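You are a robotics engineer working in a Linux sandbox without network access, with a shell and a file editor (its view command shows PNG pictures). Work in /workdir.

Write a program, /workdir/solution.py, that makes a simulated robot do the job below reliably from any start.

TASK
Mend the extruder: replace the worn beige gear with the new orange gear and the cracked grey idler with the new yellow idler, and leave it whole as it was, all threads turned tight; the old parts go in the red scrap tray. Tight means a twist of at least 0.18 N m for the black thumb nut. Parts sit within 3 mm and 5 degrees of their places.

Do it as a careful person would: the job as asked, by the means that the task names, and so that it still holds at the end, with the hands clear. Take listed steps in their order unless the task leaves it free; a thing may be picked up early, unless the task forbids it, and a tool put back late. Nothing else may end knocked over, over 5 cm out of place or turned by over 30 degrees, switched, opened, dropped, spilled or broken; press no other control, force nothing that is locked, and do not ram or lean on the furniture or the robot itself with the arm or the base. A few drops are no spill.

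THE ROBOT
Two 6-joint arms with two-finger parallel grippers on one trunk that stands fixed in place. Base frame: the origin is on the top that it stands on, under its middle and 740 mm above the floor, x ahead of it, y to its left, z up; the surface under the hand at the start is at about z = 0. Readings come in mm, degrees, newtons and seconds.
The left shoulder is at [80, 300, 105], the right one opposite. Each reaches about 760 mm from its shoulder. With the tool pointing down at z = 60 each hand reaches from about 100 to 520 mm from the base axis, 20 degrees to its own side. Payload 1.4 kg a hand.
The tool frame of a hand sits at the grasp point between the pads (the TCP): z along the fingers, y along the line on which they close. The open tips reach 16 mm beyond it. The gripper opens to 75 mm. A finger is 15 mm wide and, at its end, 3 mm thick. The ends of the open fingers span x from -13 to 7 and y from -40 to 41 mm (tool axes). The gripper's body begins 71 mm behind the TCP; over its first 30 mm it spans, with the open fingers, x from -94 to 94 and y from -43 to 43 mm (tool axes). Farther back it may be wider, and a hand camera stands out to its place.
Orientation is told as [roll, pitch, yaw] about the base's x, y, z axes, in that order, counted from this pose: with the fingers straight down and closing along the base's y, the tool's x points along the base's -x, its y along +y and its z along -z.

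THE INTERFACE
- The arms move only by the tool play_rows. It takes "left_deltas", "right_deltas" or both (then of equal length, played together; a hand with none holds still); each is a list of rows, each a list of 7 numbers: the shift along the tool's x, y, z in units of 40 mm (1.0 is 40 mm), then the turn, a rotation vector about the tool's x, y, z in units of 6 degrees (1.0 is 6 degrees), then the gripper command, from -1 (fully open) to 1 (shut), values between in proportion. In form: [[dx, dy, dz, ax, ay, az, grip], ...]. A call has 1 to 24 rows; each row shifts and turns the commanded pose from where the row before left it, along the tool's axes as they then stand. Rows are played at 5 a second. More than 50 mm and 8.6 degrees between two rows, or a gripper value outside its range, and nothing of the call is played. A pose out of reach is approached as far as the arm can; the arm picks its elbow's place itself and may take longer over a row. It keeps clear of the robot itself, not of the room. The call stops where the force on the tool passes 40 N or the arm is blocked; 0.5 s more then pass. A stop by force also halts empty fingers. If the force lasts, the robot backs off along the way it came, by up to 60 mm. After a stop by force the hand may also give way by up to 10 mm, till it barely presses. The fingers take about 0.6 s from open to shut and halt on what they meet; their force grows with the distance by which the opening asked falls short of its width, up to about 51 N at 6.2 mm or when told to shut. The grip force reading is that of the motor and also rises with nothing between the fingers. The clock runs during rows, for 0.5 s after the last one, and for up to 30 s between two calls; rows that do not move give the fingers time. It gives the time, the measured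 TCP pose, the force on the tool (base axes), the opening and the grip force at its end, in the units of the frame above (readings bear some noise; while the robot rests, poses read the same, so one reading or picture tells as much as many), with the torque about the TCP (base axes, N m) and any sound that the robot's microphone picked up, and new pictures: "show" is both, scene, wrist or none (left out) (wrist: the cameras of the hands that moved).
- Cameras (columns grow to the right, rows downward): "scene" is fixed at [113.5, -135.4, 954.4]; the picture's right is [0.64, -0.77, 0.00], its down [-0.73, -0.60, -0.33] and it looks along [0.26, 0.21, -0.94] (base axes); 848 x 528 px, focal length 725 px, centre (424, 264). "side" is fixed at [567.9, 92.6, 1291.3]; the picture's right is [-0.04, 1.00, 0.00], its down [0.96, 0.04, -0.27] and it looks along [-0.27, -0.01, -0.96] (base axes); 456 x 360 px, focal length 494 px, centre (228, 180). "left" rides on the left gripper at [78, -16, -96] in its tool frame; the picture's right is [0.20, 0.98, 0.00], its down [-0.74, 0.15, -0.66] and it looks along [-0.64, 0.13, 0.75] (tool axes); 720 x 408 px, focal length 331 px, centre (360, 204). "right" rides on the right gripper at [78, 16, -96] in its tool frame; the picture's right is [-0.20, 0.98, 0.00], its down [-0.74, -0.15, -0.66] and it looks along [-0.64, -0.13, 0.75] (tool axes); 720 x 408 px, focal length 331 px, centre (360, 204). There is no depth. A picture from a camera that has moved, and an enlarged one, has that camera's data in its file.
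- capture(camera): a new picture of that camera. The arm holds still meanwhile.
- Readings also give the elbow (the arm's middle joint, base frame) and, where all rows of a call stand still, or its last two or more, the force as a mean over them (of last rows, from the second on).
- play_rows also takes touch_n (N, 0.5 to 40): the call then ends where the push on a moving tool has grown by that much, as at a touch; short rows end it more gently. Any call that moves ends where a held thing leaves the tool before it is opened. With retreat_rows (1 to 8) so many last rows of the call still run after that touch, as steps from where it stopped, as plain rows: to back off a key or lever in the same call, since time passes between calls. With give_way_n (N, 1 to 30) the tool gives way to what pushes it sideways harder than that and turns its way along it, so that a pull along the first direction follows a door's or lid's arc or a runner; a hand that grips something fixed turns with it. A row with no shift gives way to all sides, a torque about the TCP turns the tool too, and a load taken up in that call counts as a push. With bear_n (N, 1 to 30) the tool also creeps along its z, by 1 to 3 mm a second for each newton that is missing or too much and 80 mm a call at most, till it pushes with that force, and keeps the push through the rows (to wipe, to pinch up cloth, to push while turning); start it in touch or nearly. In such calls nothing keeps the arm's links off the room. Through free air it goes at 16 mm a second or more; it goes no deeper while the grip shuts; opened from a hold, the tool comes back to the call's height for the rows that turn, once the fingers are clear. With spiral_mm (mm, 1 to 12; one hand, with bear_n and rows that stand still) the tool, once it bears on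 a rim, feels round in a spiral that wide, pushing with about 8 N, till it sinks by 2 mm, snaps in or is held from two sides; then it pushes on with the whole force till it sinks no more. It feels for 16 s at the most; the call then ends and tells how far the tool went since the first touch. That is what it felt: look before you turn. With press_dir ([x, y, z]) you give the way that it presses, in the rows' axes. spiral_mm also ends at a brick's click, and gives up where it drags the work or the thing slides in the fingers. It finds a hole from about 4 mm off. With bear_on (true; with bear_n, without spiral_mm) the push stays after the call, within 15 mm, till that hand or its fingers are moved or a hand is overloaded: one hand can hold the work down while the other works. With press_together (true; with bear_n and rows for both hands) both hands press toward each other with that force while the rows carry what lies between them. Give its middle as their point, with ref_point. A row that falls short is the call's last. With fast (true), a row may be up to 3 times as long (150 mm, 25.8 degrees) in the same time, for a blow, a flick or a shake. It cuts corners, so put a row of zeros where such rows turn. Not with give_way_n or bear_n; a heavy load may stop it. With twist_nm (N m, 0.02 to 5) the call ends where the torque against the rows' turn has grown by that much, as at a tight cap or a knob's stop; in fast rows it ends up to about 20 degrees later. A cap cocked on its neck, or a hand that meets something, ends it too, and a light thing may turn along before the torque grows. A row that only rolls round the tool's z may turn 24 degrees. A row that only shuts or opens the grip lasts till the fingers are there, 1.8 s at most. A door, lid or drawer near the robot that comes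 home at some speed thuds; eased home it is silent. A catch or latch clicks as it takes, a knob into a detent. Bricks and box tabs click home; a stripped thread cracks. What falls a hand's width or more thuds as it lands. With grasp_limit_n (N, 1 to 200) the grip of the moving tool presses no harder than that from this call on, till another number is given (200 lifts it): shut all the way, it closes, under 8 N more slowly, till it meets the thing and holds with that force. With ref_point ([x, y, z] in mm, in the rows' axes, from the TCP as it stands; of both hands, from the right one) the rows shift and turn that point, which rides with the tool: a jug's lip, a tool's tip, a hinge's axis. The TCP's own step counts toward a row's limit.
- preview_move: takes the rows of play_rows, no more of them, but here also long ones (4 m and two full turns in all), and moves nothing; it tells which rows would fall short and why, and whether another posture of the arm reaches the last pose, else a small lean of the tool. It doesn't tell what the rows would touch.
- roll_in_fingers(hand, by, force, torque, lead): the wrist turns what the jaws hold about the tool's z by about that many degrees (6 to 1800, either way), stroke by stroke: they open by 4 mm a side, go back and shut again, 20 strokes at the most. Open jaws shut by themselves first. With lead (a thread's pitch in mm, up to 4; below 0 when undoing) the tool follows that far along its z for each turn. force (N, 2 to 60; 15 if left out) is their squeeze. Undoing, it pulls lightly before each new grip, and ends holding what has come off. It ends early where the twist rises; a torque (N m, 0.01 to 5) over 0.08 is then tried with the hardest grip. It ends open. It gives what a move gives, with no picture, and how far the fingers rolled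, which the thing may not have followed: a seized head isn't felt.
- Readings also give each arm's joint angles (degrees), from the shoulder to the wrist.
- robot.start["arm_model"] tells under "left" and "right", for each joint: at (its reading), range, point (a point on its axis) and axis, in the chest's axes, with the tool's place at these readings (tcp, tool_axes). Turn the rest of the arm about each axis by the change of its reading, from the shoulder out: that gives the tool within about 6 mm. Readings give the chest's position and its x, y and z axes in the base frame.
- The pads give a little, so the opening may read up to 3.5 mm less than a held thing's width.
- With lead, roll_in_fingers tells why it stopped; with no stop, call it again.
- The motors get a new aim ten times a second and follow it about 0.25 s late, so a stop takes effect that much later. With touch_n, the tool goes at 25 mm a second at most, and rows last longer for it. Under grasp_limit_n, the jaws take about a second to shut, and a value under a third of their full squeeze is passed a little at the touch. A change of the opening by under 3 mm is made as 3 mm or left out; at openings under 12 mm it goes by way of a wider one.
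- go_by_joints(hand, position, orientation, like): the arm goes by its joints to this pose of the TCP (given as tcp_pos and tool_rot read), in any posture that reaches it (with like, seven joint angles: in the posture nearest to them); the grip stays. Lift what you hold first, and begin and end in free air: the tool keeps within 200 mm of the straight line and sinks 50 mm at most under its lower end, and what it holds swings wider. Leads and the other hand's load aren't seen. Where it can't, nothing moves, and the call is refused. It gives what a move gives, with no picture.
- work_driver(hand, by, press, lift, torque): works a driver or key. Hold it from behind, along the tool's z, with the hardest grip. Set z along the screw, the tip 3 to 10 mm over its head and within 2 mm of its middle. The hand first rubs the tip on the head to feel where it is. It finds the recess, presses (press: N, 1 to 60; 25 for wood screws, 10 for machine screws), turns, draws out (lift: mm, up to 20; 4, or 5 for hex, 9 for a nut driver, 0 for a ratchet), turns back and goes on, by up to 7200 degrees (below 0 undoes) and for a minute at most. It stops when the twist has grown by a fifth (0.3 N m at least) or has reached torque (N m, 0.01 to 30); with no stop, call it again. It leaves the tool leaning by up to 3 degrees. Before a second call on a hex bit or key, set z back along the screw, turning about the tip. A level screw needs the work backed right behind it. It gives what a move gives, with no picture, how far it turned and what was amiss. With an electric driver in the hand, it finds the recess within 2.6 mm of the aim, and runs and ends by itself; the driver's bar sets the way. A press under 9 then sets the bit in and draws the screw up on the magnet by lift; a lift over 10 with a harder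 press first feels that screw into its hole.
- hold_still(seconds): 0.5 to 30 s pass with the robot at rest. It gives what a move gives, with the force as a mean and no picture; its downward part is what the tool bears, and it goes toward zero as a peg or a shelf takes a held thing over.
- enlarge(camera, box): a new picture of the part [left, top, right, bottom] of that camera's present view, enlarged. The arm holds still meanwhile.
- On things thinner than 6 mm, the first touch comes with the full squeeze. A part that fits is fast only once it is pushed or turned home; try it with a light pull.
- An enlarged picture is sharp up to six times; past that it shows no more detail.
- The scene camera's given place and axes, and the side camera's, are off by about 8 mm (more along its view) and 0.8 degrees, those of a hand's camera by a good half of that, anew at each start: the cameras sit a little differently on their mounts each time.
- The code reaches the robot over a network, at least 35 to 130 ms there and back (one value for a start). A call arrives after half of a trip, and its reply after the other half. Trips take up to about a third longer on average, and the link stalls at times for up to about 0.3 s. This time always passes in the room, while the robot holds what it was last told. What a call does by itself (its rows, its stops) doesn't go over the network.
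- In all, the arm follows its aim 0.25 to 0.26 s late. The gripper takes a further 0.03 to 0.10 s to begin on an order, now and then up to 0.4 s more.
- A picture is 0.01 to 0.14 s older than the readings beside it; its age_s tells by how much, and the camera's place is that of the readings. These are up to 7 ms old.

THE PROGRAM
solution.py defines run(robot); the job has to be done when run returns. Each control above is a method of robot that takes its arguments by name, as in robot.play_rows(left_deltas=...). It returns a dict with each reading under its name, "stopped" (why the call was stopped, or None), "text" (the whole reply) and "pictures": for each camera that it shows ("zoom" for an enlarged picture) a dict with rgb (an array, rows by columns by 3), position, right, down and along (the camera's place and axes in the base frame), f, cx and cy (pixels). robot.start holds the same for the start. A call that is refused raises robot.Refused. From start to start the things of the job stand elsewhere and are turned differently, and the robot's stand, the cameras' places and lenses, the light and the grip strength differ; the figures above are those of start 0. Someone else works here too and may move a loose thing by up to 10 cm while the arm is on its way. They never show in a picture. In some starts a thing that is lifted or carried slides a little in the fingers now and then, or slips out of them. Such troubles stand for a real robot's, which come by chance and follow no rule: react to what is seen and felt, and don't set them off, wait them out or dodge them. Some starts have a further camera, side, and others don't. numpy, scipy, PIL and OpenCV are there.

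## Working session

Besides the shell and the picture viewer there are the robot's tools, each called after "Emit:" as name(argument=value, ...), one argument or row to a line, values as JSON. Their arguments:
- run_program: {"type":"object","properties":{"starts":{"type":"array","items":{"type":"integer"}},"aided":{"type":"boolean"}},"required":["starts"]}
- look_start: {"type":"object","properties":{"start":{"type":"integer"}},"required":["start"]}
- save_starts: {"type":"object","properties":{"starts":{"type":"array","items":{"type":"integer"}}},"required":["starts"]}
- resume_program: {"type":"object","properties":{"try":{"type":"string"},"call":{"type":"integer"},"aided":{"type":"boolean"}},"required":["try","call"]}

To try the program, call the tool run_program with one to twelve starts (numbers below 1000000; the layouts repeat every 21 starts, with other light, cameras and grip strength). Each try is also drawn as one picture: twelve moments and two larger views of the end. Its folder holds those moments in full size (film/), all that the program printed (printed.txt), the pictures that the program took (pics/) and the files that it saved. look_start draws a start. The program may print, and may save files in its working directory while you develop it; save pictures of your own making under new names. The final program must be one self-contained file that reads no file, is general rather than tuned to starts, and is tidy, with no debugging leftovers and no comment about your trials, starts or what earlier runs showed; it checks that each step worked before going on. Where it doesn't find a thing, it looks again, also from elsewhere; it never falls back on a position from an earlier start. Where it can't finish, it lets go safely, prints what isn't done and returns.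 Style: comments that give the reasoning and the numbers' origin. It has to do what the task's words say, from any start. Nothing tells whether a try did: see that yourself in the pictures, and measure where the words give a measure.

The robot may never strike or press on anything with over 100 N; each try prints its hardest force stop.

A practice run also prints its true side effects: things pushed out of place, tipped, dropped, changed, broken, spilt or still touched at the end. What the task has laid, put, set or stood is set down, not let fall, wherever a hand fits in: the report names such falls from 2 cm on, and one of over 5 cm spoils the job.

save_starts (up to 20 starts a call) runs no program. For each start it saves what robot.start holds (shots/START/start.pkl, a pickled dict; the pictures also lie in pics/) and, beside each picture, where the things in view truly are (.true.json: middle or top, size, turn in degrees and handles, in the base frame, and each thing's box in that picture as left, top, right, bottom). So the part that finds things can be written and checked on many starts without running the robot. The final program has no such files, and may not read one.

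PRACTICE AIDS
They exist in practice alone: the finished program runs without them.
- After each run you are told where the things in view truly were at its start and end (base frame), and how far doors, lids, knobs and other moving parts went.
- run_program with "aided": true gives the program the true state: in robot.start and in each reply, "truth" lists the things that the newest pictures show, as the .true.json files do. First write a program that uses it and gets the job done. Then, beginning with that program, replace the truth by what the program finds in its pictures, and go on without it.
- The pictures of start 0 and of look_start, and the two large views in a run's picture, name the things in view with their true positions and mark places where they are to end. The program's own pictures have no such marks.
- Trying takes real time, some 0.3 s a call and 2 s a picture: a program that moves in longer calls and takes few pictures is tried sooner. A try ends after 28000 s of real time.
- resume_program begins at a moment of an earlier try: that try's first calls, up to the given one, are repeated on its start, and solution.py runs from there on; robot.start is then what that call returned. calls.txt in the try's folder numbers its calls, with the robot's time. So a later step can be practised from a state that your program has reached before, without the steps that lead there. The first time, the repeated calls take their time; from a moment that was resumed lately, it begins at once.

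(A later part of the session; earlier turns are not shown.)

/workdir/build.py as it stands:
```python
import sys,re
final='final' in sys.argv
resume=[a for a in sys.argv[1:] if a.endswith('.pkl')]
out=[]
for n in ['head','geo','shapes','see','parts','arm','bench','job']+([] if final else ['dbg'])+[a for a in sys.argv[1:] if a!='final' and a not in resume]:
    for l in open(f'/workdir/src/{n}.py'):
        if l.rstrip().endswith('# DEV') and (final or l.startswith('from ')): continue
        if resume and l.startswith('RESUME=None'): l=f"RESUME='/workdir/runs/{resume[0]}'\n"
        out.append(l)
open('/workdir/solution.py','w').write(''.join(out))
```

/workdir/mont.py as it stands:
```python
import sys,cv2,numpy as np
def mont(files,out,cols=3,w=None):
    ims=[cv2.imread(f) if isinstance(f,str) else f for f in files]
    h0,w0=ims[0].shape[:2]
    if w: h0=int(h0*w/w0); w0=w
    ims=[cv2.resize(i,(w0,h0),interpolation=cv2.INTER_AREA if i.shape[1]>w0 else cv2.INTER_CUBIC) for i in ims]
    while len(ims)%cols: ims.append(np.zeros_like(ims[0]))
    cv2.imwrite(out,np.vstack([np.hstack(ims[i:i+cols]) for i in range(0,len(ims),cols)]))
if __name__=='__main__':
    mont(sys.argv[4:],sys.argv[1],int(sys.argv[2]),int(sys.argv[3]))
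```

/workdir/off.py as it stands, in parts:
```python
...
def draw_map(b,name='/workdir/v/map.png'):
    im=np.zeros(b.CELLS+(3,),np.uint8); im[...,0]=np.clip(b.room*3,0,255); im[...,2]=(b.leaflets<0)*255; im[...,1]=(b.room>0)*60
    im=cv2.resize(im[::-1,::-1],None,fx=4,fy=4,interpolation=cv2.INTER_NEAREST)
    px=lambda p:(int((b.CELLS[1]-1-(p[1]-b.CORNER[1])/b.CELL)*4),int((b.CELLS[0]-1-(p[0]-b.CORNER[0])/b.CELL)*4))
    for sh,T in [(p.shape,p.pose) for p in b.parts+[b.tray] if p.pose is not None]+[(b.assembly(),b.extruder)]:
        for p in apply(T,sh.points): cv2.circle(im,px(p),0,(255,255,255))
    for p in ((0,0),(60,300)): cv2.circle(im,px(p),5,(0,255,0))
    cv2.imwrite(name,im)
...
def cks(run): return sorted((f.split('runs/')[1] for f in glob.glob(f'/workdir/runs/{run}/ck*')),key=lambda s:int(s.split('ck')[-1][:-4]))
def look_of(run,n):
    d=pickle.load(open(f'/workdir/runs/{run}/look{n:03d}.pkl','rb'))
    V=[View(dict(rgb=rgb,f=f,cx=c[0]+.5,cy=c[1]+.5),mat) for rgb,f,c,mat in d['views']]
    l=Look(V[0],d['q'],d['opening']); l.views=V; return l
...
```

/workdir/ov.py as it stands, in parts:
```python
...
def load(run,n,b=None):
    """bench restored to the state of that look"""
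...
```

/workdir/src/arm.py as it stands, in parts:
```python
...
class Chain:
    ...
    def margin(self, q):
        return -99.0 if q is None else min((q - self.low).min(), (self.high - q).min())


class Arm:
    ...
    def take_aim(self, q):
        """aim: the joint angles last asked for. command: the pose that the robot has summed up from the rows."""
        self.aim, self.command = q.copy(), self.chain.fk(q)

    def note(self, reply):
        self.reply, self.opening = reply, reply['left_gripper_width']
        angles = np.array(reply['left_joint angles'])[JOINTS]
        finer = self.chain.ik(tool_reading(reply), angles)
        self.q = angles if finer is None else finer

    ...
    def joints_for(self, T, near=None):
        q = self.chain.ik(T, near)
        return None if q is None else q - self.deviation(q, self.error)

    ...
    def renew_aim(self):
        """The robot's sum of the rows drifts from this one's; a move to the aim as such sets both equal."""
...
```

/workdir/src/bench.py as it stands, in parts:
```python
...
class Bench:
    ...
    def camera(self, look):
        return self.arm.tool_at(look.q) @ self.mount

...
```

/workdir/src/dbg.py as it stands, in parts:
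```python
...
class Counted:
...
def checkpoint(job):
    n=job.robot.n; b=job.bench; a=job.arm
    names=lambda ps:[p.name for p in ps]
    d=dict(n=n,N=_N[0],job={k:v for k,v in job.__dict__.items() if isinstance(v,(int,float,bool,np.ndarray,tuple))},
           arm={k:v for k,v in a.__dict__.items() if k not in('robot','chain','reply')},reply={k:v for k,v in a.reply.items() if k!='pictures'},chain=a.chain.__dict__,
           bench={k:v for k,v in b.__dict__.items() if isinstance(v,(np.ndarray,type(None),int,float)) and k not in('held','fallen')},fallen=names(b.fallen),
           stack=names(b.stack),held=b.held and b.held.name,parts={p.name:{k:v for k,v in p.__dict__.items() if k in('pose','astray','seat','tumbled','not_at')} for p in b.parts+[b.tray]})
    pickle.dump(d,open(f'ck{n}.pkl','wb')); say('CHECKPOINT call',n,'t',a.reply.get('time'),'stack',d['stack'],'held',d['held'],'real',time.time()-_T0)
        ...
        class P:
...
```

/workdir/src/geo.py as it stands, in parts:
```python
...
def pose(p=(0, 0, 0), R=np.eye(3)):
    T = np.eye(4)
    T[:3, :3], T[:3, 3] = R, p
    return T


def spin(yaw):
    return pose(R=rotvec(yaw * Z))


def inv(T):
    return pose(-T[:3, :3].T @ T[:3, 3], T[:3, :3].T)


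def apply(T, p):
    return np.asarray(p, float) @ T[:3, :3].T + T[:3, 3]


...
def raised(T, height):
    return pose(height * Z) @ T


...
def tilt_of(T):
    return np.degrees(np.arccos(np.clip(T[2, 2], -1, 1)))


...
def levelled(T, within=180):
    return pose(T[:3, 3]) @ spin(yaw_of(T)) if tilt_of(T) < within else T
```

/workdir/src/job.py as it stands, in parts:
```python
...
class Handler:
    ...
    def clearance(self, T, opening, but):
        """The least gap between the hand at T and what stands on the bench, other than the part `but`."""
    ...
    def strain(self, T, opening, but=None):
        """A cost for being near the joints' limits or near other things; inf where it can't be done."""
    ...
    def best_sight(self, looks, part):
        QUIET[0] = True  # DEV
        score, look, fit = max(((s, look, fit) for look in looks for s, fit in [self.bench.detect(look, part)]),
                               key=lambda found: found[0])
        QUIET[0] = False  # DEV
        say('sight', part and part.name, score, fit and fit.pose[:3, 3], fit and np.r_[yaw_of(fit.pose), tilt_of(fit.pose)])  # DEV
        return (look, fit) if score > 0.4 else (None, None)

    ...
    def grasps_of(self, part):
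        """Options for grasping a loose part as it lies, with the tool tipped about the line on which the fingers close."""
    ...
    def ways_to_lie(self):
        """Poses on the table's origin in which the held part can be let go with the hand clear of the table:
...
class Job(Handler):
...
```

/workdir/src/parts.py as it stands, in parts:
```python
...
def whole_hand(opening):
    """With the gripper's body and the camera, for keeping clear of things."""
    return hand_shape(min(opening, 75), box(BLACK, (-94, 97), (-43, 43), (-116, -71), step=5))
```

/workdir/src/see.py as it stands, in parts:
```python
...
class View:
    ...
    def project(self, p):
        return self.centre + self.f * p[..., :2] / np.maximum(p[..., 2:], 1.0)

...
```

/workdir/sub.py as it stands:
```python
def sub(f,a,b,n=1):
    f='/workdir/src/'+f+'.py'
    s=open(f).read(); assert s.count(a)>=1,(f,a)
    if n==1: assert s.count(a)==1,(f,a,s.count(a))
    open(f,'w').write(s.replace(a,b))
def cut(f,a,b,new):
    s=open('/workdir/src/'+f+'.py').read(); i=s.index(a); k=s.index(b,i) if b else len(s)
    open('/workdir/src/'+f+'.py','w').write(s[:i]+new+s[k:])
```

```bash
cd /workdir && f=runs/036_start26/log.txt; n=$(grep -n TROUBLE $f | head -1 | cut -d: -f1); tail -n +$n $f | grep "TROUBLE\|CHECKPOINT\|down on\|sight\|preview\|LOOK" | cut -c1-170 | awk '/preview/{p++; if(p>6) next} {print}' | head -70; cat ov.py | head -30
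```

```text
TROUBLE it slipped out of the fingers 
CHECKPOINT call 119 t 223.80 stack ['old gear', 'old idler', 'cover'] held thumb nut real 188.11
LOOK 13 t 231.00 tcp [244.56 108.32 135.8 ]
down on thumb nut 0.24 [269.73 162.    68.36] [36.81 97.39]
LOOK 14 t 244.70 tcp [244.67 108.74 131.9 ]
down on thumb nut 0.24 [250.29  33.45  15.26] [ 0.81 77.39]
LOOK 15 t 253.20 tcp [209.11  73.81 249.48]
LOOK 16 t 255.70 tcp [302.27 173.63 250.04]
LOOK 17 t 258.20 tcp [332.73 313.66 252.43]
LOOK 18 t 260.70 tcp [287.72 448.38 254.13]
LOOK 19 t 263.20 tcp [179.87 540.4  254.29]
LOOK 20 t 265.70 tcp [ 43.83 566.29 253.37]
sight thumb nut 0.56 [319.5   22.41  18.74] [166.73  87.89]
LOOK 21 t 288.30 tcp [319.88  27.55 134.02]
down on thumb nut 0.34 [ 313.04 -124.97   18.22] [-113.63   83.56]
LOOK 22 t 304.50 tcp [321.15  29.35 133.8 ]
down on thumb nut 0.34 [315.04 103.86  90.44] [-91.3   92.31]
LOOK 23 t 317.10 tcp [178.49 163.87 218.71]
LOOK 24 t 319.60 tcp [230.6  238.57 219.62]
LOOK 25 t 322.10 tcp [238.39 334.19 220.68]
LOOK 26 t 324.60 tcp [193.81 419.73 219.4 ]
LOOK 27 t 327.10 tcp [115.58 469.03 219.11]
LOOK 28 t 329.60 tcp [ 21.82 473.93 218.43]
sight thumb nut 0.60 [ 79.5  -26.02   1.78] [-135.66    9.08]
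LOOK 29 t 354.40 tcp [120.06   4.43 133.39]
down on thumb nut 0.77 [ 76.36 -24.24   5.57] [-140.27    5.17]
TROUBLE there is no room to grasp the thumb nut 
CHECKPOINT call 190 t 354.40 stack ['old gear', 'old idler', 'cover'] held None real 295.32
down on thumb nut 0 None None
down on thumb nut 0 None None
LOOK 30 t 364.20 tcp [187.44 119.79 238.7 ]
LOOK 31 t 366.70 tcp [261.25 208.6  237.56]
LOOK 32 t 369.20 tcp [279.4  325.18 238.95]
LOOK 33 t 371.60 tcp [235.36 431.16 239.01]
LOOK 34 t 374.10 tcp [144.81 499.25 239.  ]
LOOK 35 t 376.60 tcp [ 34.04 514.43 237.24]
sight thumb nut 0.51 [ 78.11 -24.59   1.66] [1.41 1.36]
LOOK 36 t 398.40 tcp [119.97   5.93 133.59]
down on thumb nut 0.82 [ 75.94 -25.09   5.26] [-3.69  3.47]
TROUBLE there is no room to grasp the thumb nut 
CHECKPOINT call 213 t 398.40 stack ['old gear', 'old idler', 'cover'] held None real 330.62
down on thumb nut 0 None None
down on thumb nut 0 None None
LOOK 37 t 408.60 tcp [206.01  67.43 253.41]
LOOK 38 t 411.10 tcp [303.01 172.68 253.69]
LOOK 39 t 413.60 tcp [333.29 312.25 254.48]
LOOK 40 t 416.10 tcp [286.9  448.18 254.92]
LOOK 41 t 418.50 tcp [179.57 539.59 254.38]
LOOK 42 t 421.00 tcp [ 43.23 565.92 252.53]
sight thumb nut 0.45 [562.48 251.36  17.23] [97.52 70.92]
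down on thumb nut 0 None None
down on thumb nut 0 None None
LOOK 43 t 436.40 tcp [ 22.84 476.91 220.25]
LOOK 44 t 438.90 tcp [116.46 473.88 220.98]
LOOK 45 t 441.40 tcp [197.62 418.69 219.83]
LOOK 46 t 443.90 tcp [238.73 333.36 220.  ]
LOOK 47 t 446.40 tcp [229.97 240.09 218.7 ]
LOOK 48 t 448.80 tcp [177.57 163.91 216.82]
sight thumb nut 0.50 [611.12 236.44   8.49] [135.98  15.12]
down on thumb nut 0 None None
down on thumb nut 0 None None
LOOK 49 t 466.50 tcp [186.36 125.3  234.3 ]
LOOK 50 t 469.00 tcp [258.46 209.43 235.41]
LOOK 51 t 471.50 tcp [277.02 321.86 238.02]
LOOK 52 t 474.00 tcp [234.7  427.38 239.4 ]
LOOK 53 t 476.50 tcp [144.42 497.6  239.96]
LOOK 54 t 479.00 tcp [ 33.52 513.36 239.41]
sight thumb nut 0.40 [ 77.49 -26.15   1.47] [1.28 1.7 ]
down on thumb nut 0 None None
down on thumb nut 0 None None
from dev import *
import bench as B, arm as A
from bench import *
from mont import mont
for m in (A,B): m.say=lambda *a:None; m.shown=lambda *a:None
class R: pass
def mk():
    r=R(); r.start=pickle.load(open('/workdir/shots/0/start.pkl','rb')); return Bench(r,Arm(r))
def rd(run): return run if '/' in run else sorted(glob.glob(f'/workdir/runs/{run}*'))[-1]
def load(run,n,b=None):
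    """bench restored to the state of that look"""
    d=pickle.load(open(f'{rd(run)}/look{n:03d}.pkl','rb')); b=b or mk()
    V=[View(dict(rgb=rgb,f=f,cx=c[0]+.5,cy=c[1]+.5),mat) for rgb,f,c,mat in d['views']]
    l=Look(V[0],d['q'],d['opening']); l.views=V; l.cam=d['camera']; b.camera=lambda look:look.cam
    P={p.name:p for p in b.parts}; b.mount=d['mount']; b.extruder=d['extruder']; b.stack=[P[k] for k in d['stack']]
    b.held=P.get(d['held']); b.in_hand=d['in_hand']; b.arm.error=d['error']
    for k,v in d['poses'].items(): P[k].pose=v
    f=f'{rd(run)}/fits{n:03d}.pkl'; l.fits=pickle.load(open(f,'rb')) if os.path.exists(f) else {}
    return b,l
def overlay(b,l,plain=False):
    P={p.name:p for p in b.parts+[b.tray]}; out=[]
    for v in l.views:
        im=v.rgb[:,:,::-1].astype(np.uint8).copy()
        for k,(q,T) in ({} if plain else l.fits).items():
            p=P.get(k); draw(v,((p.toothed if v is not l.views[0] else None) or p.shape) if p else b.assembly(),T,b.others(l,p),im,(255,255,255) if p and k[:3]!='old' and len(l.fits)>1 else None)
        out.append(im)
    return out
if __name__=='__main__':
    ims=[]; run=sys.argv[1]; opt=[a for a in sys.argv[2:] if a[0]=='-']
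    for a in sys.argv[2:]:
```

```bash
cd /workdir && grep -l "left the tool" runs/0{24,27,28,35,36}_*/log.txt | while read f; do echo $f $(grep -c "slipped out" $f) $(grep -m1 -B400 "left the tool" $f | grep CHECKPOINT | tail -1 | cut -c1-100); done; ls -d runs/0{24,27,28,35,36}_* | wc -l
```

```text
runs/027_start10/log.txt 1 CHECKPOINT call 169 t 305.20 stack ['old gear'] held old idler real 269.97
runs/027_start11/log.txt 1 CHECKPOINT call 127 t 242.60 stack ['old gear', 'old idler', 'cover'] held None real 227.83
runs/035_start34/log.txt 0 CHECKPOINT call 35 t 54.60 stack ['old gear', 'old idler', 'cover', 'thumb nut'] held None real 44.4
runs/035_start39/log.txt 1 CHECKPOINT call 340 t 517.80 stack ['new gear', 'new idler'] held None real 441.89
runs/036_start25/log.txt 1 CHECKPOINT call 365 t 582.90 stack ['new gear', 'new idler', 'cover'] held None real 493.80
runs/036_start26/log.txt 1 CHECKPOINT call 117 t 218.60 stack ['old gear', 'old idler', 'cover'] held thumb nut real 181.59
runs/036_start31/log.txt 1 CHECKPOINT call 385 t 583.80 stack ['new gear', 'new idler', 'cover'] held None real 497.93
runs/036_start35/log.txt 1 CHECKPOINT call 204 t 344.60 stack ['old gear'] held None real 307.54
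40
```

```bash
cd /workdir && cat > t9.py <<'E'
from off import *
j=load('036_start26/ck190.pkl'); b=j.bench; a=j.arm; p=b.nut
print(p.pose[:3,3], a.chain.low,a.chain.high,a.chain.base)
rows=[]
for c,T,op,G,w in j.grasps_of(p):
    m=min(a.chain.margin(a.joints_for(raised(T,h))) for h in (0,25))
    hand=apply(T,whole_hand(op).points[::5]); r=np.linalg.norm(hand[:,:2],axis=1)
    rows.append((c,m,j.clearance(T,op,p),r.min(),hand[r.argmin(),2],r[hand[:,2]<50].min(),180-tilt_of(T),*T[:2,2],*T[:2,0]))
rows=np.array(rows); ok=rows[rows[:,1]>2]
print(len(rows),len(ok)); print(ok[np.argsort(-ok[:,3])][:14])
E
python3 t9.py; python3 ov.py 036_start26 29 23 -p
```

```text
Traceback (most recent call last):
  File "/workdir/t9.py", line 2, in <module>
    j=load('036_start26/ck190.pkl'); b=j.bench; a=j.arm; p=b.nut
  File "/workdir/off.py", line 7, in load
    class R:
  File "/workdir/off.py", line 8, in R
    start=pickle.load(open(os.path.dirname(S.RESUME)+'/start.pkl','rb')); Refused=KeyError
                      ~~~~^^^^^^^^^^^^^^^^^^^^^^^^^^^^^^^^^^^^^^^^^^^^^
FileNotFoundError: [Errno 2] No such file or directory: '/workdir/runs/036_start26/start.pkl'
```

View /workdir/v/m1.png

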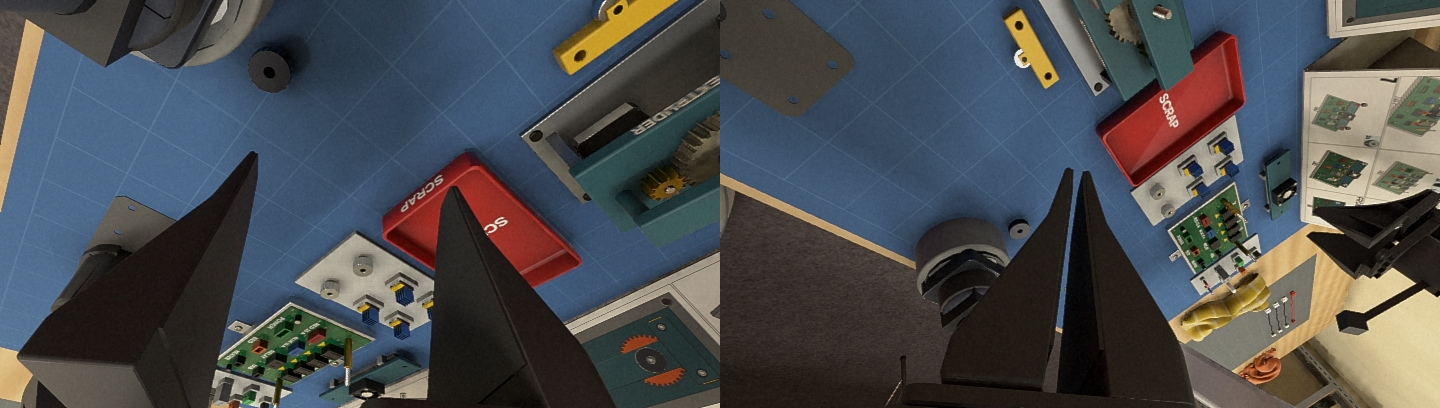

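```bash
cd /workdir && ls runs/036_start26 | sed 's/[0-9]*\.pkl//' | sort | uniq -c; ls shots/26 shots/0; df -h /workdir | tail -1; du -sh runs; for d in runs/03[56]_start*; do s=${d##*start}; [ -f $d/start.pkl ] || { echo -n "$s "; cp shots/$s/start.pkl $d/ ; }; done; python3 t9.py
```

```text
      1 calls.txt
      1 film.png
     57 fits
      1 log.txt
    310 look
      1 printed.txt
      1 solution.py
shots/0:
pics
start.pkl

shots/26:
pics
start.pkl
/dev/vda        252G  7.8G   74G  10% /
6.1G	runs
21 22 23 24 25 26 27 28 30 31 32 35 Traceback (most recent call last):
  File "/workdir/t9.py", line 2, in <module>
    j=load('036_start26/ck190.pkl'); b=j.bench; a=j.arm; p=b.nut
  File "/workdir/off.py", line 9, in load
    return S.restore(Job(R()))
           ~~~~~~~~~^^^^^^^^^^
  File "/workdir/solution.py", line 1802, in restore
    d=pickle.load(open(RESUME,'rb')); n=d['n']; _N[0]=d['N']; b=job.bench
                  ~~~~^^^^^^^^^^^^^
FileNotFoundError: [Errno 2] No such file or directory: '/workdir/runs/036_start26/ck190.pkl'
```

```bash
cd /workdir && for s in 21 25 35; do ls runs/036_start$s | sed 's/[0-9]*\.pkl//' | sort | uniq -c | tr '\n' ' '; echo; done; ls runs/035_start39 | sed 's/[0-9]*\.pkl//' | sort | uniq -c | tr '\n' ' '; echo; du -sh runs/* | sort -h | tail -5; cat >> off.py <<'E'
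def job_at(run,n):
    """job restored from a look file (map drawn from the first survey)"""
    S.RESUME=None
    class R:
        start=pickle.load(open(f'/workdir/runs/{run}/start.pkl','rb')); Refused=KeyError
    j=Job(R()); b=j.bench; d=pickle.load(open(f'/workdir/runs/{run}/look{n:03d}.pkl','rb')); P={p.name:p for p in b.parts}
    b.mount=d['mount']; b.extruder=d['extruder']; j.arm.error=d['error']
    looks=[look_of(run,k) for k in range(2,8)]; b.draw_map(looks); b.tray.pose=levelled(j.best_sight(looks,b.tray)[1].pose); QUIET[0]=True
    b.stack=[P[k] for k in d['stack']]; b.held=P.get(d['held']); b.in_hand=d['in_hand']
    for k,v in d['poses'].items(): P[k].pose=v
    j.arm.q=d['q']; j.arm.take_aim(d['q']); return j
E
sed -i "s/j=load('036_start26\/ck190.pkl')/j=job_at('036_start26',29)/; s/^print(p.pose/p.pose=pose((76,-24.5,5.4)); print(p.pose/" t9.py; python3 t9.py
```

```text
      1 calls.txt       1 film.png      47 fits       1 log.txt      38 look       1 printed.txt       1 solution.py       1 start 
      1 calls.txt       1 film.png      59 fits       1 log.txt      47 look       1 printed.txt       1 solution.py       1 start 
      1 calls.txt       1 film.png      50 fits       1 log.txt      34 look       1 printed.txt       1 solution.py       1 start 
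      1 calls.txt      19 ck       1 film.png      53 fits       1 log.txt      57 look       1 printed.txt       1 solution.py       1 start 
200M	runs/029_start5
201M	runs/034_start8
214M	runs/034_start12
255M	runs/034_start6
286M	runs/036_start26
[ 76.  -24.5   5.4] [-148.  -88.    2.  -88.    2. -118.] [173. 118. 175.  88. 178. 118.] [ 60. 300.   0.]
264 156
[[ 24.98   5.23 -10.42  54.58 138.75  76.41  37.5   -0.59   0.16  -0.77   0.21]
 [ 25.14  16.65 -14.31  50.69 138.75  70.23  37.5   -0.61   0.    -0.79   0.  ]
 [ 25.31  29.48 -19.51  45.49 138.75  64.52  37.5   -0.59  -0.16  -0.77  -0.21]
 [ 25.66   8.3  -23.94  41.06 119.99  66.18  37.5   -0.61   0.     0.79  -0.  ]
 [ 25.48  27.39 -25.64  39.36 148.67  59.85  37.5   -0.53  -0.3   -0.69  -0.4 ]
 [ 21.01  10.46 -26.96  38.04 133.79  75.81  30.    -0.48   0.13  -0.84   0.22]
 [ 16.88  32.21 -27.17  37.83 122.7   62.59  22.5    0.37  -0.1   -0.89   0.24]
 [ 20.84   2.01 -27.86  37.14 133.79  71.51  30.    -0.43   0.25  -0.75   0.43]
 [  8.    30.65 -29.35  35.65  67.47  66.82  15.     0.25  -0.07  -0.93   0.25]
 [ 21.17  19.99 -30.91  34.09 133.79  69.6   30.    -0.5    0.    -0.87   0.  ]
 [ 25.64   7.28 -31.27  33.73 148.67  56.85  37.5   -0.43  -0.43  -0.56  -0.56]
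 [  7.83   5.03 -32.    33.   151.39  52.12  15.    -0.     0.26  -0.     0.97]
 [  4.08  14.44 -32.05  32.95 106.51  50.17   7.5   -0.     0.13  -0.     0.99]
 [ 25.49  26.31 -32.86  32.14 119.99  59.15  37.5   -0.59  -0.16   0.77   0.21]]
```

```bash
cd /workdir && rm -rf runs/00[1-9]_* runs/01[0-9]_* runs/02[0-3]_* 2>/dev/null; cat > t10.py <<'E'
from off import *
j=job_at('036_start26',29); b=j.bench
ims=[]
for n in (23,29,15,30):
    l=look_of('036_start26',n); v=l.views[0]; im=(255*(v.rgb[:,:,::-1]/255)**.55).astype(np.uint8).copy(); C=inv(b.camera(l))
    for r,z,c in ((50,0,(0,255,0)),(50,45,(0,255,255)),(30,100,(0,0,255))):
        a=np.linspace(0,6.28,60); P=np.c_[r*np.cos(a)+8,r*np.sin(a),0*a+z]
        for uv in v.project(apply(C,P)): cv2.circle(im,tuple(int(x) for x in uv),1,c,-1)
    ims.append(im)
cv2.imwrite('/workdir/v/m1.png',np.vstack([np.hstack(ims[:2]),np.hstack(ims[2:])]))
E
python3 t10.py; python3 -c "
from PIL import Image
im=Image.open('/workdir/runs/036_start26/film.png').crop((0,600,640,1000)).resize((1280,800)); im.save('/workdir/v/m2.png')"
```

```text
(no output)
```

View /workdir/v/m1.png

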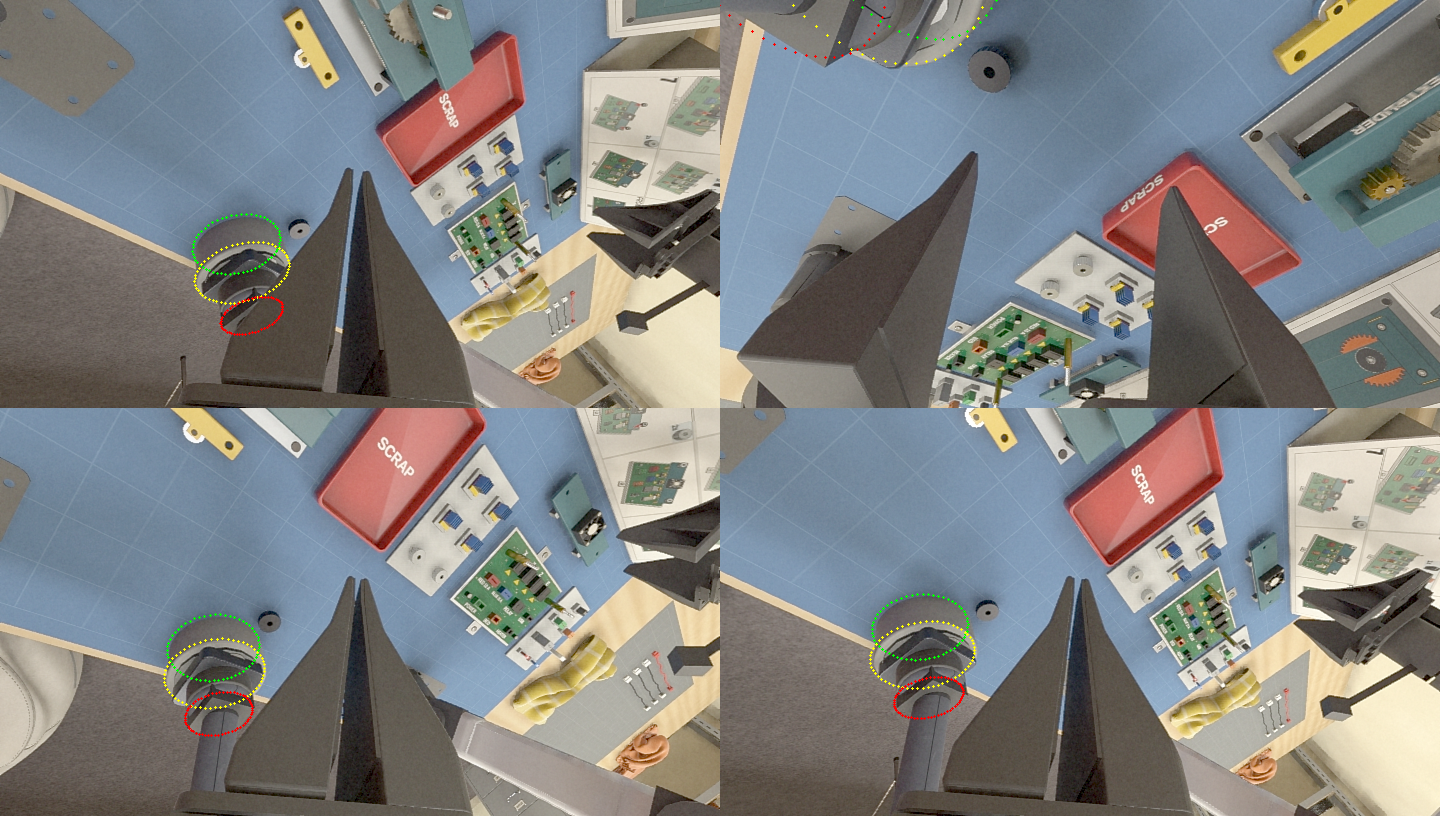

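View /workdir/v/m2.png

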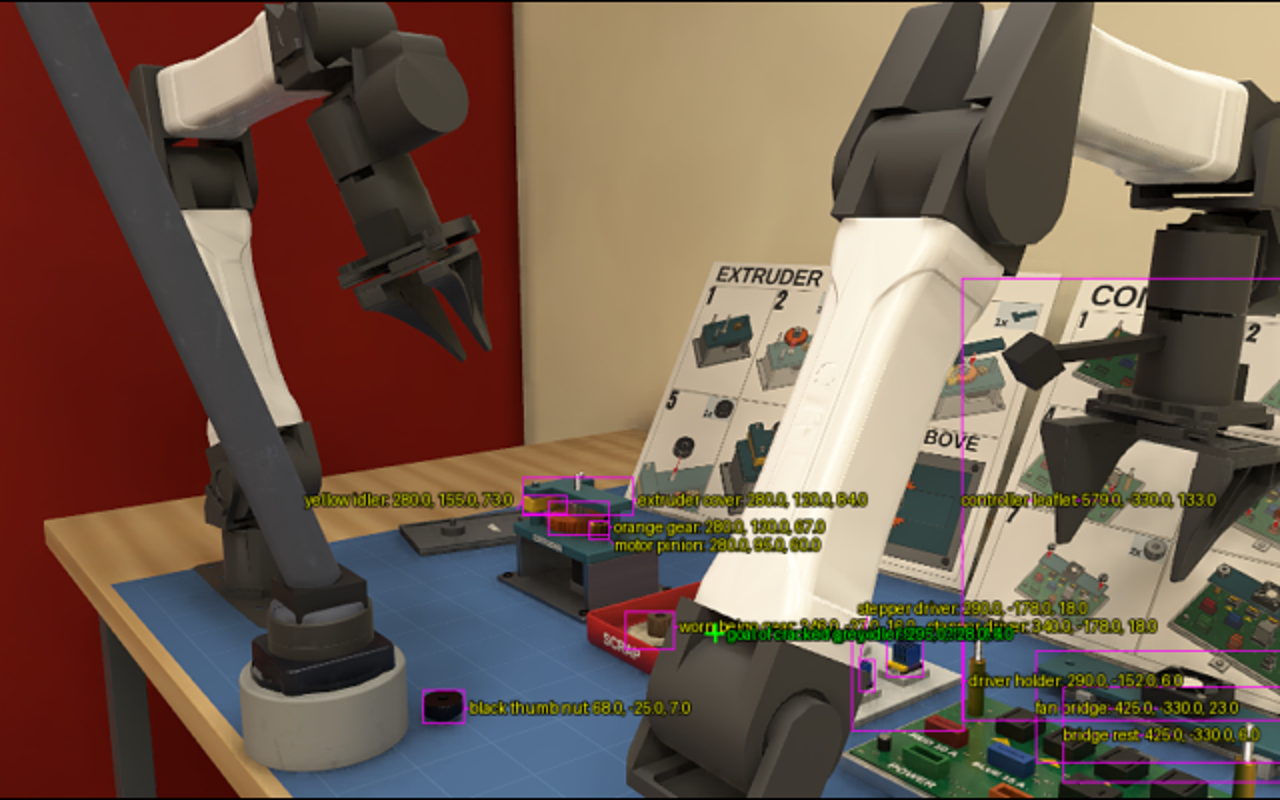

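```bash
cd /workdir && python3 - <<'E'
from sub import sub, cut
sub('job',"""                np.linalg.norm(hand[:, :2], axis=1) - 65,                            # the robot's mast
                np.linalg.norm((hand - self.arm.chain.base)[:, :2], axis=1) - 50]    # the arm's foot
""","""                np.linalg.norm(hand[:, :2], axis=1) - np.interp(hand[:, 2], (50, 120), (60, 35)),   # the robot's mast
                np.linalg.norm((hand - self.arm.chain.base)[:, :2], axis=1) - 50]                   # the arm's foot
""")
sub('job',"product(range(0, 360, 30), (0, 50))","product(range(0, 360, 30), (0, 50, 90))")
E
python3 build.py; cat > mkck.py <<'E'
from off import *
run,n,call=sys.argv[1],int(sys.argv[2]),int(sys.argv[3])
d=pickle.load(open('/workdir/runs/035_start20/'+cks('035_start20')[1].split('/')[1],'rb'))
j=job_at(run,n); b=j.bench; b.doubt=d['bench']['doubt']; j.stocked=True; j.arm.lag=d['arm']['lag']
p={p.name:p for p in b.parts}[sys.argv[4]]; p.tumbled=True; b.fallen=[p]*3; b.held=None
j.robot=Counted(j.robot,call); os.chdir(f'/workdir/runs/{run}'); S._N[0]=400; checkpoint(j)
E
python3 mkck.py 036_start26 29 190 "thumb nut"; ls runs/036_start26/ck*; cat > src/exp.py <<'E'
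_restore=restore
def restore(job):
    job=_restore(job); a=job.arm; a.note(job.robot.hold_still(seconds=0.5)); a.take_aim(a.q); a.renew_aim()
    _step=job.step
    def step():
        if len(job.bench.stack)<3: raise SystemExit
        _step()
    job.step=step
    return job
E
python3 build.py 036_start26/ck190.pkl exp; sed -n '186,192p' runs/036_start26/calls.txt
```

```text
runs/036_start26/ck190.pkl
186 349.6 s play_rows
187 350.4 s play_rows
188 351.8 s play_rows
189 354.4 s play_rows
190 354.5 s capture
191 357.7 s play_rows
192 358.5 s go_by_joints
```

Emit:
resume_program(
  try="036_start26",
  call=190,
)

```text
start 26: the program ran to its end; ended at 433 s after 53 calls; force stops 0; side effects: ext cover is still touched; picture: runs/037_start26/film.png
truly, at the start (base frame, mm): orange gear middle [237.0, 359.0, 21.0], turned 38.0 degrees; yellow idler middle [199.0, 130.0, 6.0], turned 175.0 degrees; extruder cover middle [280.0, 120.0, 84.0], turned -90.0 degrees; black thumb nut middle [280.0, 130.0, 94.0], turned -90.0 degrees; worn beige gear middle [280.0, 130.0, 67.0], turned -90.0 degrees; cracked grey idler middle [280.0, 155.0, 73.0], turned -90.0 degrees; red scrap tray top [295.0, -28.0, 4.0], turned -90.0 degrees; fan bridge middle [425.0, -330.0, 23.0], turned -90.0 degrees; bridge rest middle [425.0, -330.0, 6.0], turned -90.0 degrees; spares board middle [304.0, 317.0, 11.0], turned -102.0 degrees; stepper driver middle [340.0, -178.0, 18.0], turned -90.0 degrees; controller leaflet middle [579.0, -330.0, 133.0], turned -90.0 degrees; stepper driver middle [290.0, -178.0, 18.0], turned -90.0 degrees; stepper driver middle [340.0, -126.0, 18.0], turned -90.0 degrees; driver holder middle [290.0, -152.0, 6.0], turned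 -90.0 degrees; stepper driver middle [290.0, -126.0, 18.0], turned -90.0 degrees
truly, at the end (base frame, mm): orange gear middle [237.0, 359.0, 21.0], turned 38.0 degrees; yellow idler middle [199.0, 130.0, 6.0], turned 175.0 degrees; extruder cover middle [278.0, 121.0, 139.0], turned -90.0 degrees; black thumb nut middle [161.0, 55.0, 7.0], turned -178.0 degrees; worn beige gear middle [280.0, 130.0, 67.0], turned -90.0 degrees; cracked grey idler middle [280.0, 155.0, 73.0], turned -90.0 degrees; red scrap tray top [295.0, -28.0, 4.0], turned -90.0 degrees; motor pinion middle [280.0, 95.0, 60.0], turned to 0.0 degrees (shut 0.0, open 360.0); fan bridge middle [425.0, -330.0, 23.0], turned -90.0 degrees; bridge rest middle [425.0, -330.0, 6.0], turned -90.0 degrees; stepper driver middle [340.0, -178.0, 18.0], turned -90.0 degrees; controller leaflet middle [579.0, -330.0, 133.0], turned -90.0 degrees; stepper driver middle [290.0, -178.0, 18.0], turned -90.0 degrees; stepper driver middle [340.0, -126.0, 18.0], turned -90.0 degrees; driver holder middle [290.0, -152.0, 6.0], turned -90.0 degrees; red scrap tray middle [295.0, -28.0, 12.0], turned -90.0 degrees
truly, parts that move: motor pinion turns from 0 (shut) to 360 (open) degrees: 0 at the start, 0 to 0 on the way, 0 at the end
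```

```bash
cd /workdir && grep "preview\|TROUBLE\|down on\|grasp miss\|width\|in hand\|aside" runs/037_start26/log.txt | cut -c1-200 | head -14; echo == 21; f=runs/036_start21/log.txt; grep -n "scrapped\|down on scrap\|set down\|in hand old" $f | cut -c1-150; n=$(grep -n scrapped $f | head -1 | cut -d: -f1); sed -n "$((n-22)),$((n))p" $f | grep -v "fit.*tray" | cut -c1-150; echo == 25; f=runs/036_start25/log.txt; n=$(grep -n TROUBLE $f | head -1 | cut -d: -f1); tail -n +$n $f | grep "TROUBLE\|down on\|sight\|LOOK\|grasp miss\|width\|in hand\|aside" | head -32 | cut -c1-150
```

```text
down on thumb nut 0.76 [ 76.17 -25.3    4.51] [-141.99    4.24]
  grasp miss 0.91 [-0.75 -0.16 -0.91 -0.38 -0.36  0.34]
  width 22.90
  in hand thumb nut 0.83 [-4.02 -0.19 20.5 ] [ -0.39 -33.56  -0.09]
aside thumb nut 7.07 [169.62  53.94   1.21] -19.73 tilt 10.00 tool 23.56 9101
  grasp miss 0.88 [ 0.08  0.21 -0.88 -0.09 -0.19  0.01]
  width 27.00
  in hand cover 0.76 [-9.29 -0.03 19.38] [-0.06  1.44  0.11]
== 21
184:  set down 5.29 3.29
186:  set down 9.12 3.10
224:  set down 5.93 3.93
253:  in hand old idler 0.75 [-0.03  0.33 21.01] [-0.45 -0.7  -0.4 ]
264:down on scrap tray 0.90 [292.33 -77.79   5.88] [178.57   4.32]
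270:  set down 3.84 1.85
272:  set down 5.64 -0.36
289:down on scrap tray 0.77 [292.59 -78.22   4.43] [-0.02  1.27]
290:  scrapped 0.87 [1.41 7.35 6.43]
316:  in hand old gear 0.71 [ 0.24 -0.05 29.09] [ 0.49  0.35 -5.32]
327:down on scrap tray 0.75 [292.93 -78.77   4.98] [0.01 1.08]
333:  set down 14.33 12.34
351:down on scrap tray 0.77 [291.38 -80.94   5.43] [-179.74    1.61]
352:  scrapped 0.39 [45.85  8.96 23.35]
  play 8 [-0.17 -1.07 -0.21  0.27 -0.23  0.18] [0.6, -0.1, 2.2] 0.03 65.30 None 
  play 15 [-0.45 -0.8  -0.42  0.07 -0.57 -0.59] [1.3, -1.3, 2.5] -0.04 65.30 None 
  set down 3.84 1.85
  play 4 [-0.43 -0.87 -0.72  0.31 -0.54 -0.58] [1.5, -1.3, 2.9] -0.04 65.30 None 
  set down 5.64 -0.36
  play 2 [-0.45 -0.68 -0.3  -0.18 -0.57 -0.59] [1.8, -0.4, 2.3] -0.07 65.30 None 
  play 2 [-0.47 -0.72 -0.22  0.15 -0.58 -0.62] [-1.4, 4.2, -0.3] -0.03 75.00 None 
  play 8 [-0.48 -0.67  0.67 -0.12 -0.52 -0.63] [-4.1, 9.3, -2.9] -0.04 75.00 None 
LOOK 20 t 346.00 tcp [292.29 -62.98  46.41]
  fit 20 old idler q 0.87 n 414 match 0.99 area 6030 [-0.34  1.27  0.42 -0.24 -0.2   0.25]
  play 9 [-0.47  1.44  0.27 -0.09 -0.64 -0.44] [2.0, -2.5, -0.3] -0.02 75.00 None 
  resync [-0.46  1.46  0.24 -0.08 -0.63 -0.43] None 
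  play 5 [-0.33  0.95  0.22 -0.09 -0.26  0.85] [-2.2, 3.9, -3.6] 0.04 75.00 None 
  play 1 [-0.32  0.83  0.43 -0.13 -0.25  0.45] [-1.6, 4.1, -3.8] 0.04 75.00 None 
  play 10 [-0.43 -0.39 -0.82  0.61 -0.83 -0.59] [2.5, -2.3, 2.8] -0.07 75.00 None 
LOOK 21 t 354.60 tcp [292.13 -78.33 136.7 ]
down on scrap tray 0.77 [292.59 -78.22   4.43] [-0.02  1.27]
  scrapped 0.87 [1.41 7.35 6.43]
== 25
TROUBLE it slipped out of the fingers 
LOOK 46 t 626.60 tcp [136.77  46.84 132.35]
down on thumb nut 0.87 [154.64   7.38  13.38] [-151.32  179.06]
LOOK 47 t 641.70 tcp [141.99  28.3   37.16]
LOOK 48 t 650.00 tcp [143.63  27.16  43.33]
  grasp miss 1.16 [ 0.75 -1.44 -1.16 -0.11  0.15 -0.17]
  width 23.00
LOOK 49 t 661.90 tcp [150.85  17.62 156.58]
  in hand thumb nut 0.91 [-5.99  0.15 11.28] [   0.2  -143.06    0.58]
aside thumb nut 59.14 [ 40.37 546.75  15.63] 58.20 tilt 105.00 tool 38.06 17547
LOOK 50 t 671.30 tcp [ 47.37 546.59 155.26]
LOOK 51 t 695.40 tcp [ 32.34 553.27 135.24]
down on thumb nut 0.82 [ 48.88 540.91  17.71] [-145.33  167.37]
LOOK 52 t 706.50 tcp [ 70.65 539.91  42.52]
LOOK 53 t 709.60 tcp [ 72.69 538.75  41.34]
LOOK 54 t 712.60 tcp [ 73.59 538.99  39.21]
LOOK 55 t 720.90 tcp [ 77.4  541.57  43.37]
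TROUBLE the hand is held up by something 
LOOK 56 t 738.60 tcp [ 49.18 542.05 126.74]
down on thumb nut 0.88 [ 50.27 543.23  -0.09] [-0.42  3.35]
LOOK 57 t 748.70 tcp [ 50.52 543.97  42.35]
LOOK 58 t 751.60 tcp [ 50.02 543.33  45.64]
  grasp miss 1.07 [-0.73 -1.72 -1.07  0.13 -0.09 -0.02]
  width 23.00
LOOK 59 t 763.50 tcp [ 52.57 538.19 157.38]
  in hand thumb nut 0.93 [ 0.29  0.21 19.38] [ 0.27  0.51 -0.  ]
LOOK 60 t 772.60 tcp [281.98 323.12 123.6 ]
  in hand thumb nut 0.92 [ 0.4   0.19 19.25] [ 0.29  0.45 -0.  ]
LOOK 61 t 775.50 tcp [281.65 324.15 126.8 ]
  in hand thumb nut 0.90 [ 0.73  0.2  18.91] [0.01 0.93 0.  ]
LOOK 62 t 787.30 tcp [279.87 323.77 126.46]
LOOK 63 t 801.40 tcp [281.65 325.11 133.83]
```

```bash
cd /workdir && python3 build.py && cat > t11.py <<'E'
from off import *
j=job_at('036_start21',19); b=j.bench; a=j.arm; part=b.held; a.opening=65.3
print(a.error,b.tray.pose[:3,3])
tray=levelled(b.tray.pose); tray[2,3]=0; tray=tray@spin(180*(tray[:3,0]@(tray[:3,3]-a.chain.base)<0)); b.tray.pose=tray
way=min(j.ways_to_lie(),key=lambda w:w[1])
for x,y in product((0,8,16,24,32),(0,8)):
    T=tray@pose((x,y,4))@way[2]@inv(b.in_hand)
    print(x,y,a.joints_for(T),a.joints_for(raised(T,25)),j.strain(T,75,part),j.clearance(T,75,part))
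E
python3 t11.py
```

```text
[ 0.04 -0.26 -0.21  0.67  0.86  0.85  0.47  0.04] [293.2  -83.07   5.24]
0 0 [ 61.05  53.68  49.05  77.39  89.08 -29.8 ] [ 61.05  54.43  41.97  83.72  89.08 -29.8 ] 5.680912130164339 9.202767646798407
0 8 [ 60.59  51.19  53.64  75.31  89.09 -30.26] [ 60.59  51.48  47.43  81.23  89.09 -30.26] 3.195825038878103 9.190504243923776
8 0 [ 60.23  55.19  46.25  78.68  89.1  -30.62] [ 60.23  56.3   38.45  85.36  89.1  -30.62] 7.35626194222983 9.153434386542592
8 8 [ 59.76  52.55  51.14  76.44  89.1  -31.09] [ 59.76  53.08  44.49  82.57  89.1  -31.09] 4.568398800314233 9.141170983667962
16 0 [ 59.42  56.87  43.09  80.15  89.11 -31.43] [ 59.42  58.52  34.22  87.36  89.11 -31.43] inf 9.104101126286778
16 8 [ 58.94  54.04  48.39  77.7   89.11 -31.91] [ 58.94  54.87  41.15  84.1   89.11 -31.91] 6.140594665910344 9.091837723412155
24 0 [ 58.62  58.78  39.47  81.86  89.12 -32.23] [ 58.62  61.39  28.69  90.03  89.12 -32.23] inf 9.054767866030964
24 8 [ 58.14  55.68  45.32  79.11  89.13 -32.71] [ 58.14  56.94  37.25  85.93  89.13 -32.71] 7.999354027672071 9.042504463156341
32 0 [ 57.83  61.03  35.13  83.93  89.13 -33.02] [ 57.83  66.59  18.36  95.15  89.13 -33.02] inf 3.284821670540847
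32 8 [ 57.34  57.52  41.85  80.74  89.14 -33.51] [ 57.34  59.45  32.44  88.22  89.14 -33.51] inf 3.259645312312184
```

```bash
cd /workdir && grep "seated thumb" runs/036_start25/log.txt | tail -1; cat > t12.py <<'E'
from off import *
run=sys.argv[1]; ims=[]
for n in map(int,sys.argv[2:]):
    l=look_of(run,n); v=l.views[-1]; f=pickle.load(open(f'/workdir/runs/{run}/fits{n:03d}.pkl','rb'))['thumb nut'][1]
    c=v.project(apply(f,[0,0,6.5])); s=22*v.f/apply(f,[0,0,6.5])[2]
    im=cv2.getRectSubPix(v.rgb,(int(2*s),int(2*s)),tuple(map(float,c))); im=cv2.resize(im,(300,300),interpolation=cv2.INTER_CUBIC)
    im=(255*np.clip(im[:,:,::-1]/160,0,1)**.7).astype(np.uint8).copy(); cv2.putText(im,str(n),(5,20),0,.7,(0,255,255),2); ims.append(im)
while len(ims)%5: ims.append(0*ims[0])
cv2.imwrite('/workdir/v/m1.png',np.vstack([np.hstack(ims[k:k+5]) for k in range(0,len(ims),5)]))
E
python3 t12.py 036_start25 46 47 48 49 51 52 55 56 58 59; grep -A3 "^LOOK \(47\|48\|52\|53\|54\|55\|57\|58\) " runs/036_start25/log.txt | grep "fit\|play 2[0-9]" | cut -c1-150
```

```text
  seated thumb nut [ 0.13 -0.18 -0.69 -0.07  0.49  0.  ]
  fit 47 thumb nut q 0.90 n 262 match 0.95 area 1564 [ 0.24  1.88 -5.31 -0.02 -2.75 -0.  ]
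  fit 48 thumb nut q 0.88 n 262 match 0.98 area 1627 [-0.11 -0.26  0.31  0.19  0.03  0.  ]
  play 20 [ 0.03 -0.64 -0.63  1.08 -0.2  -0.02] [-2.3, 2.8, 5.4] 0.10 40.90 None 
  fit 52 thumb nut q 0.81 n 260 match 1.00 area 2257 [-0.53 -1.27 -2.76  7.21  0.29 -0.04]
  fit 53 thumb nut q 0.83 n 264 match 1.00 area 2198 [ 0.25 -0.3   0.24  6.04  0.04  0.01]
  fit 54 thumb nut q 0.78 n 266 match 0.97 area 2263 [-0.51  0.27 -2.68  4.45  0.82  0.02]
  fit 55 thumb nut q 0.85 n 268 match 0.98 area 2098 [-0.26  0.29 -0.15  3.77  1.1   0.  ]
  play 21 [ 2.47 -5.06 -4.41  6.9  -1.35 -1.16] [16.8, 2.4, 27.4] 0.98 40.60 None 
  fit 57 thumb nut q 0.91 n 192 match 1.00 area 2397 [ 0.69  0.39  3.6   0.62 -0.6  -0.  ]
  fit 58 thumb nut q 0.91 n 192 match 0.99 area 2314 [ 0.18  0.32 -0.21  0.63 -0.58  0.  ]
  play 21 [-0.3  -1.06 -0.69  0.76 -0.76 -0.37] [-1.7, -0.7, 2.7] -0.05 40.90 None 
```

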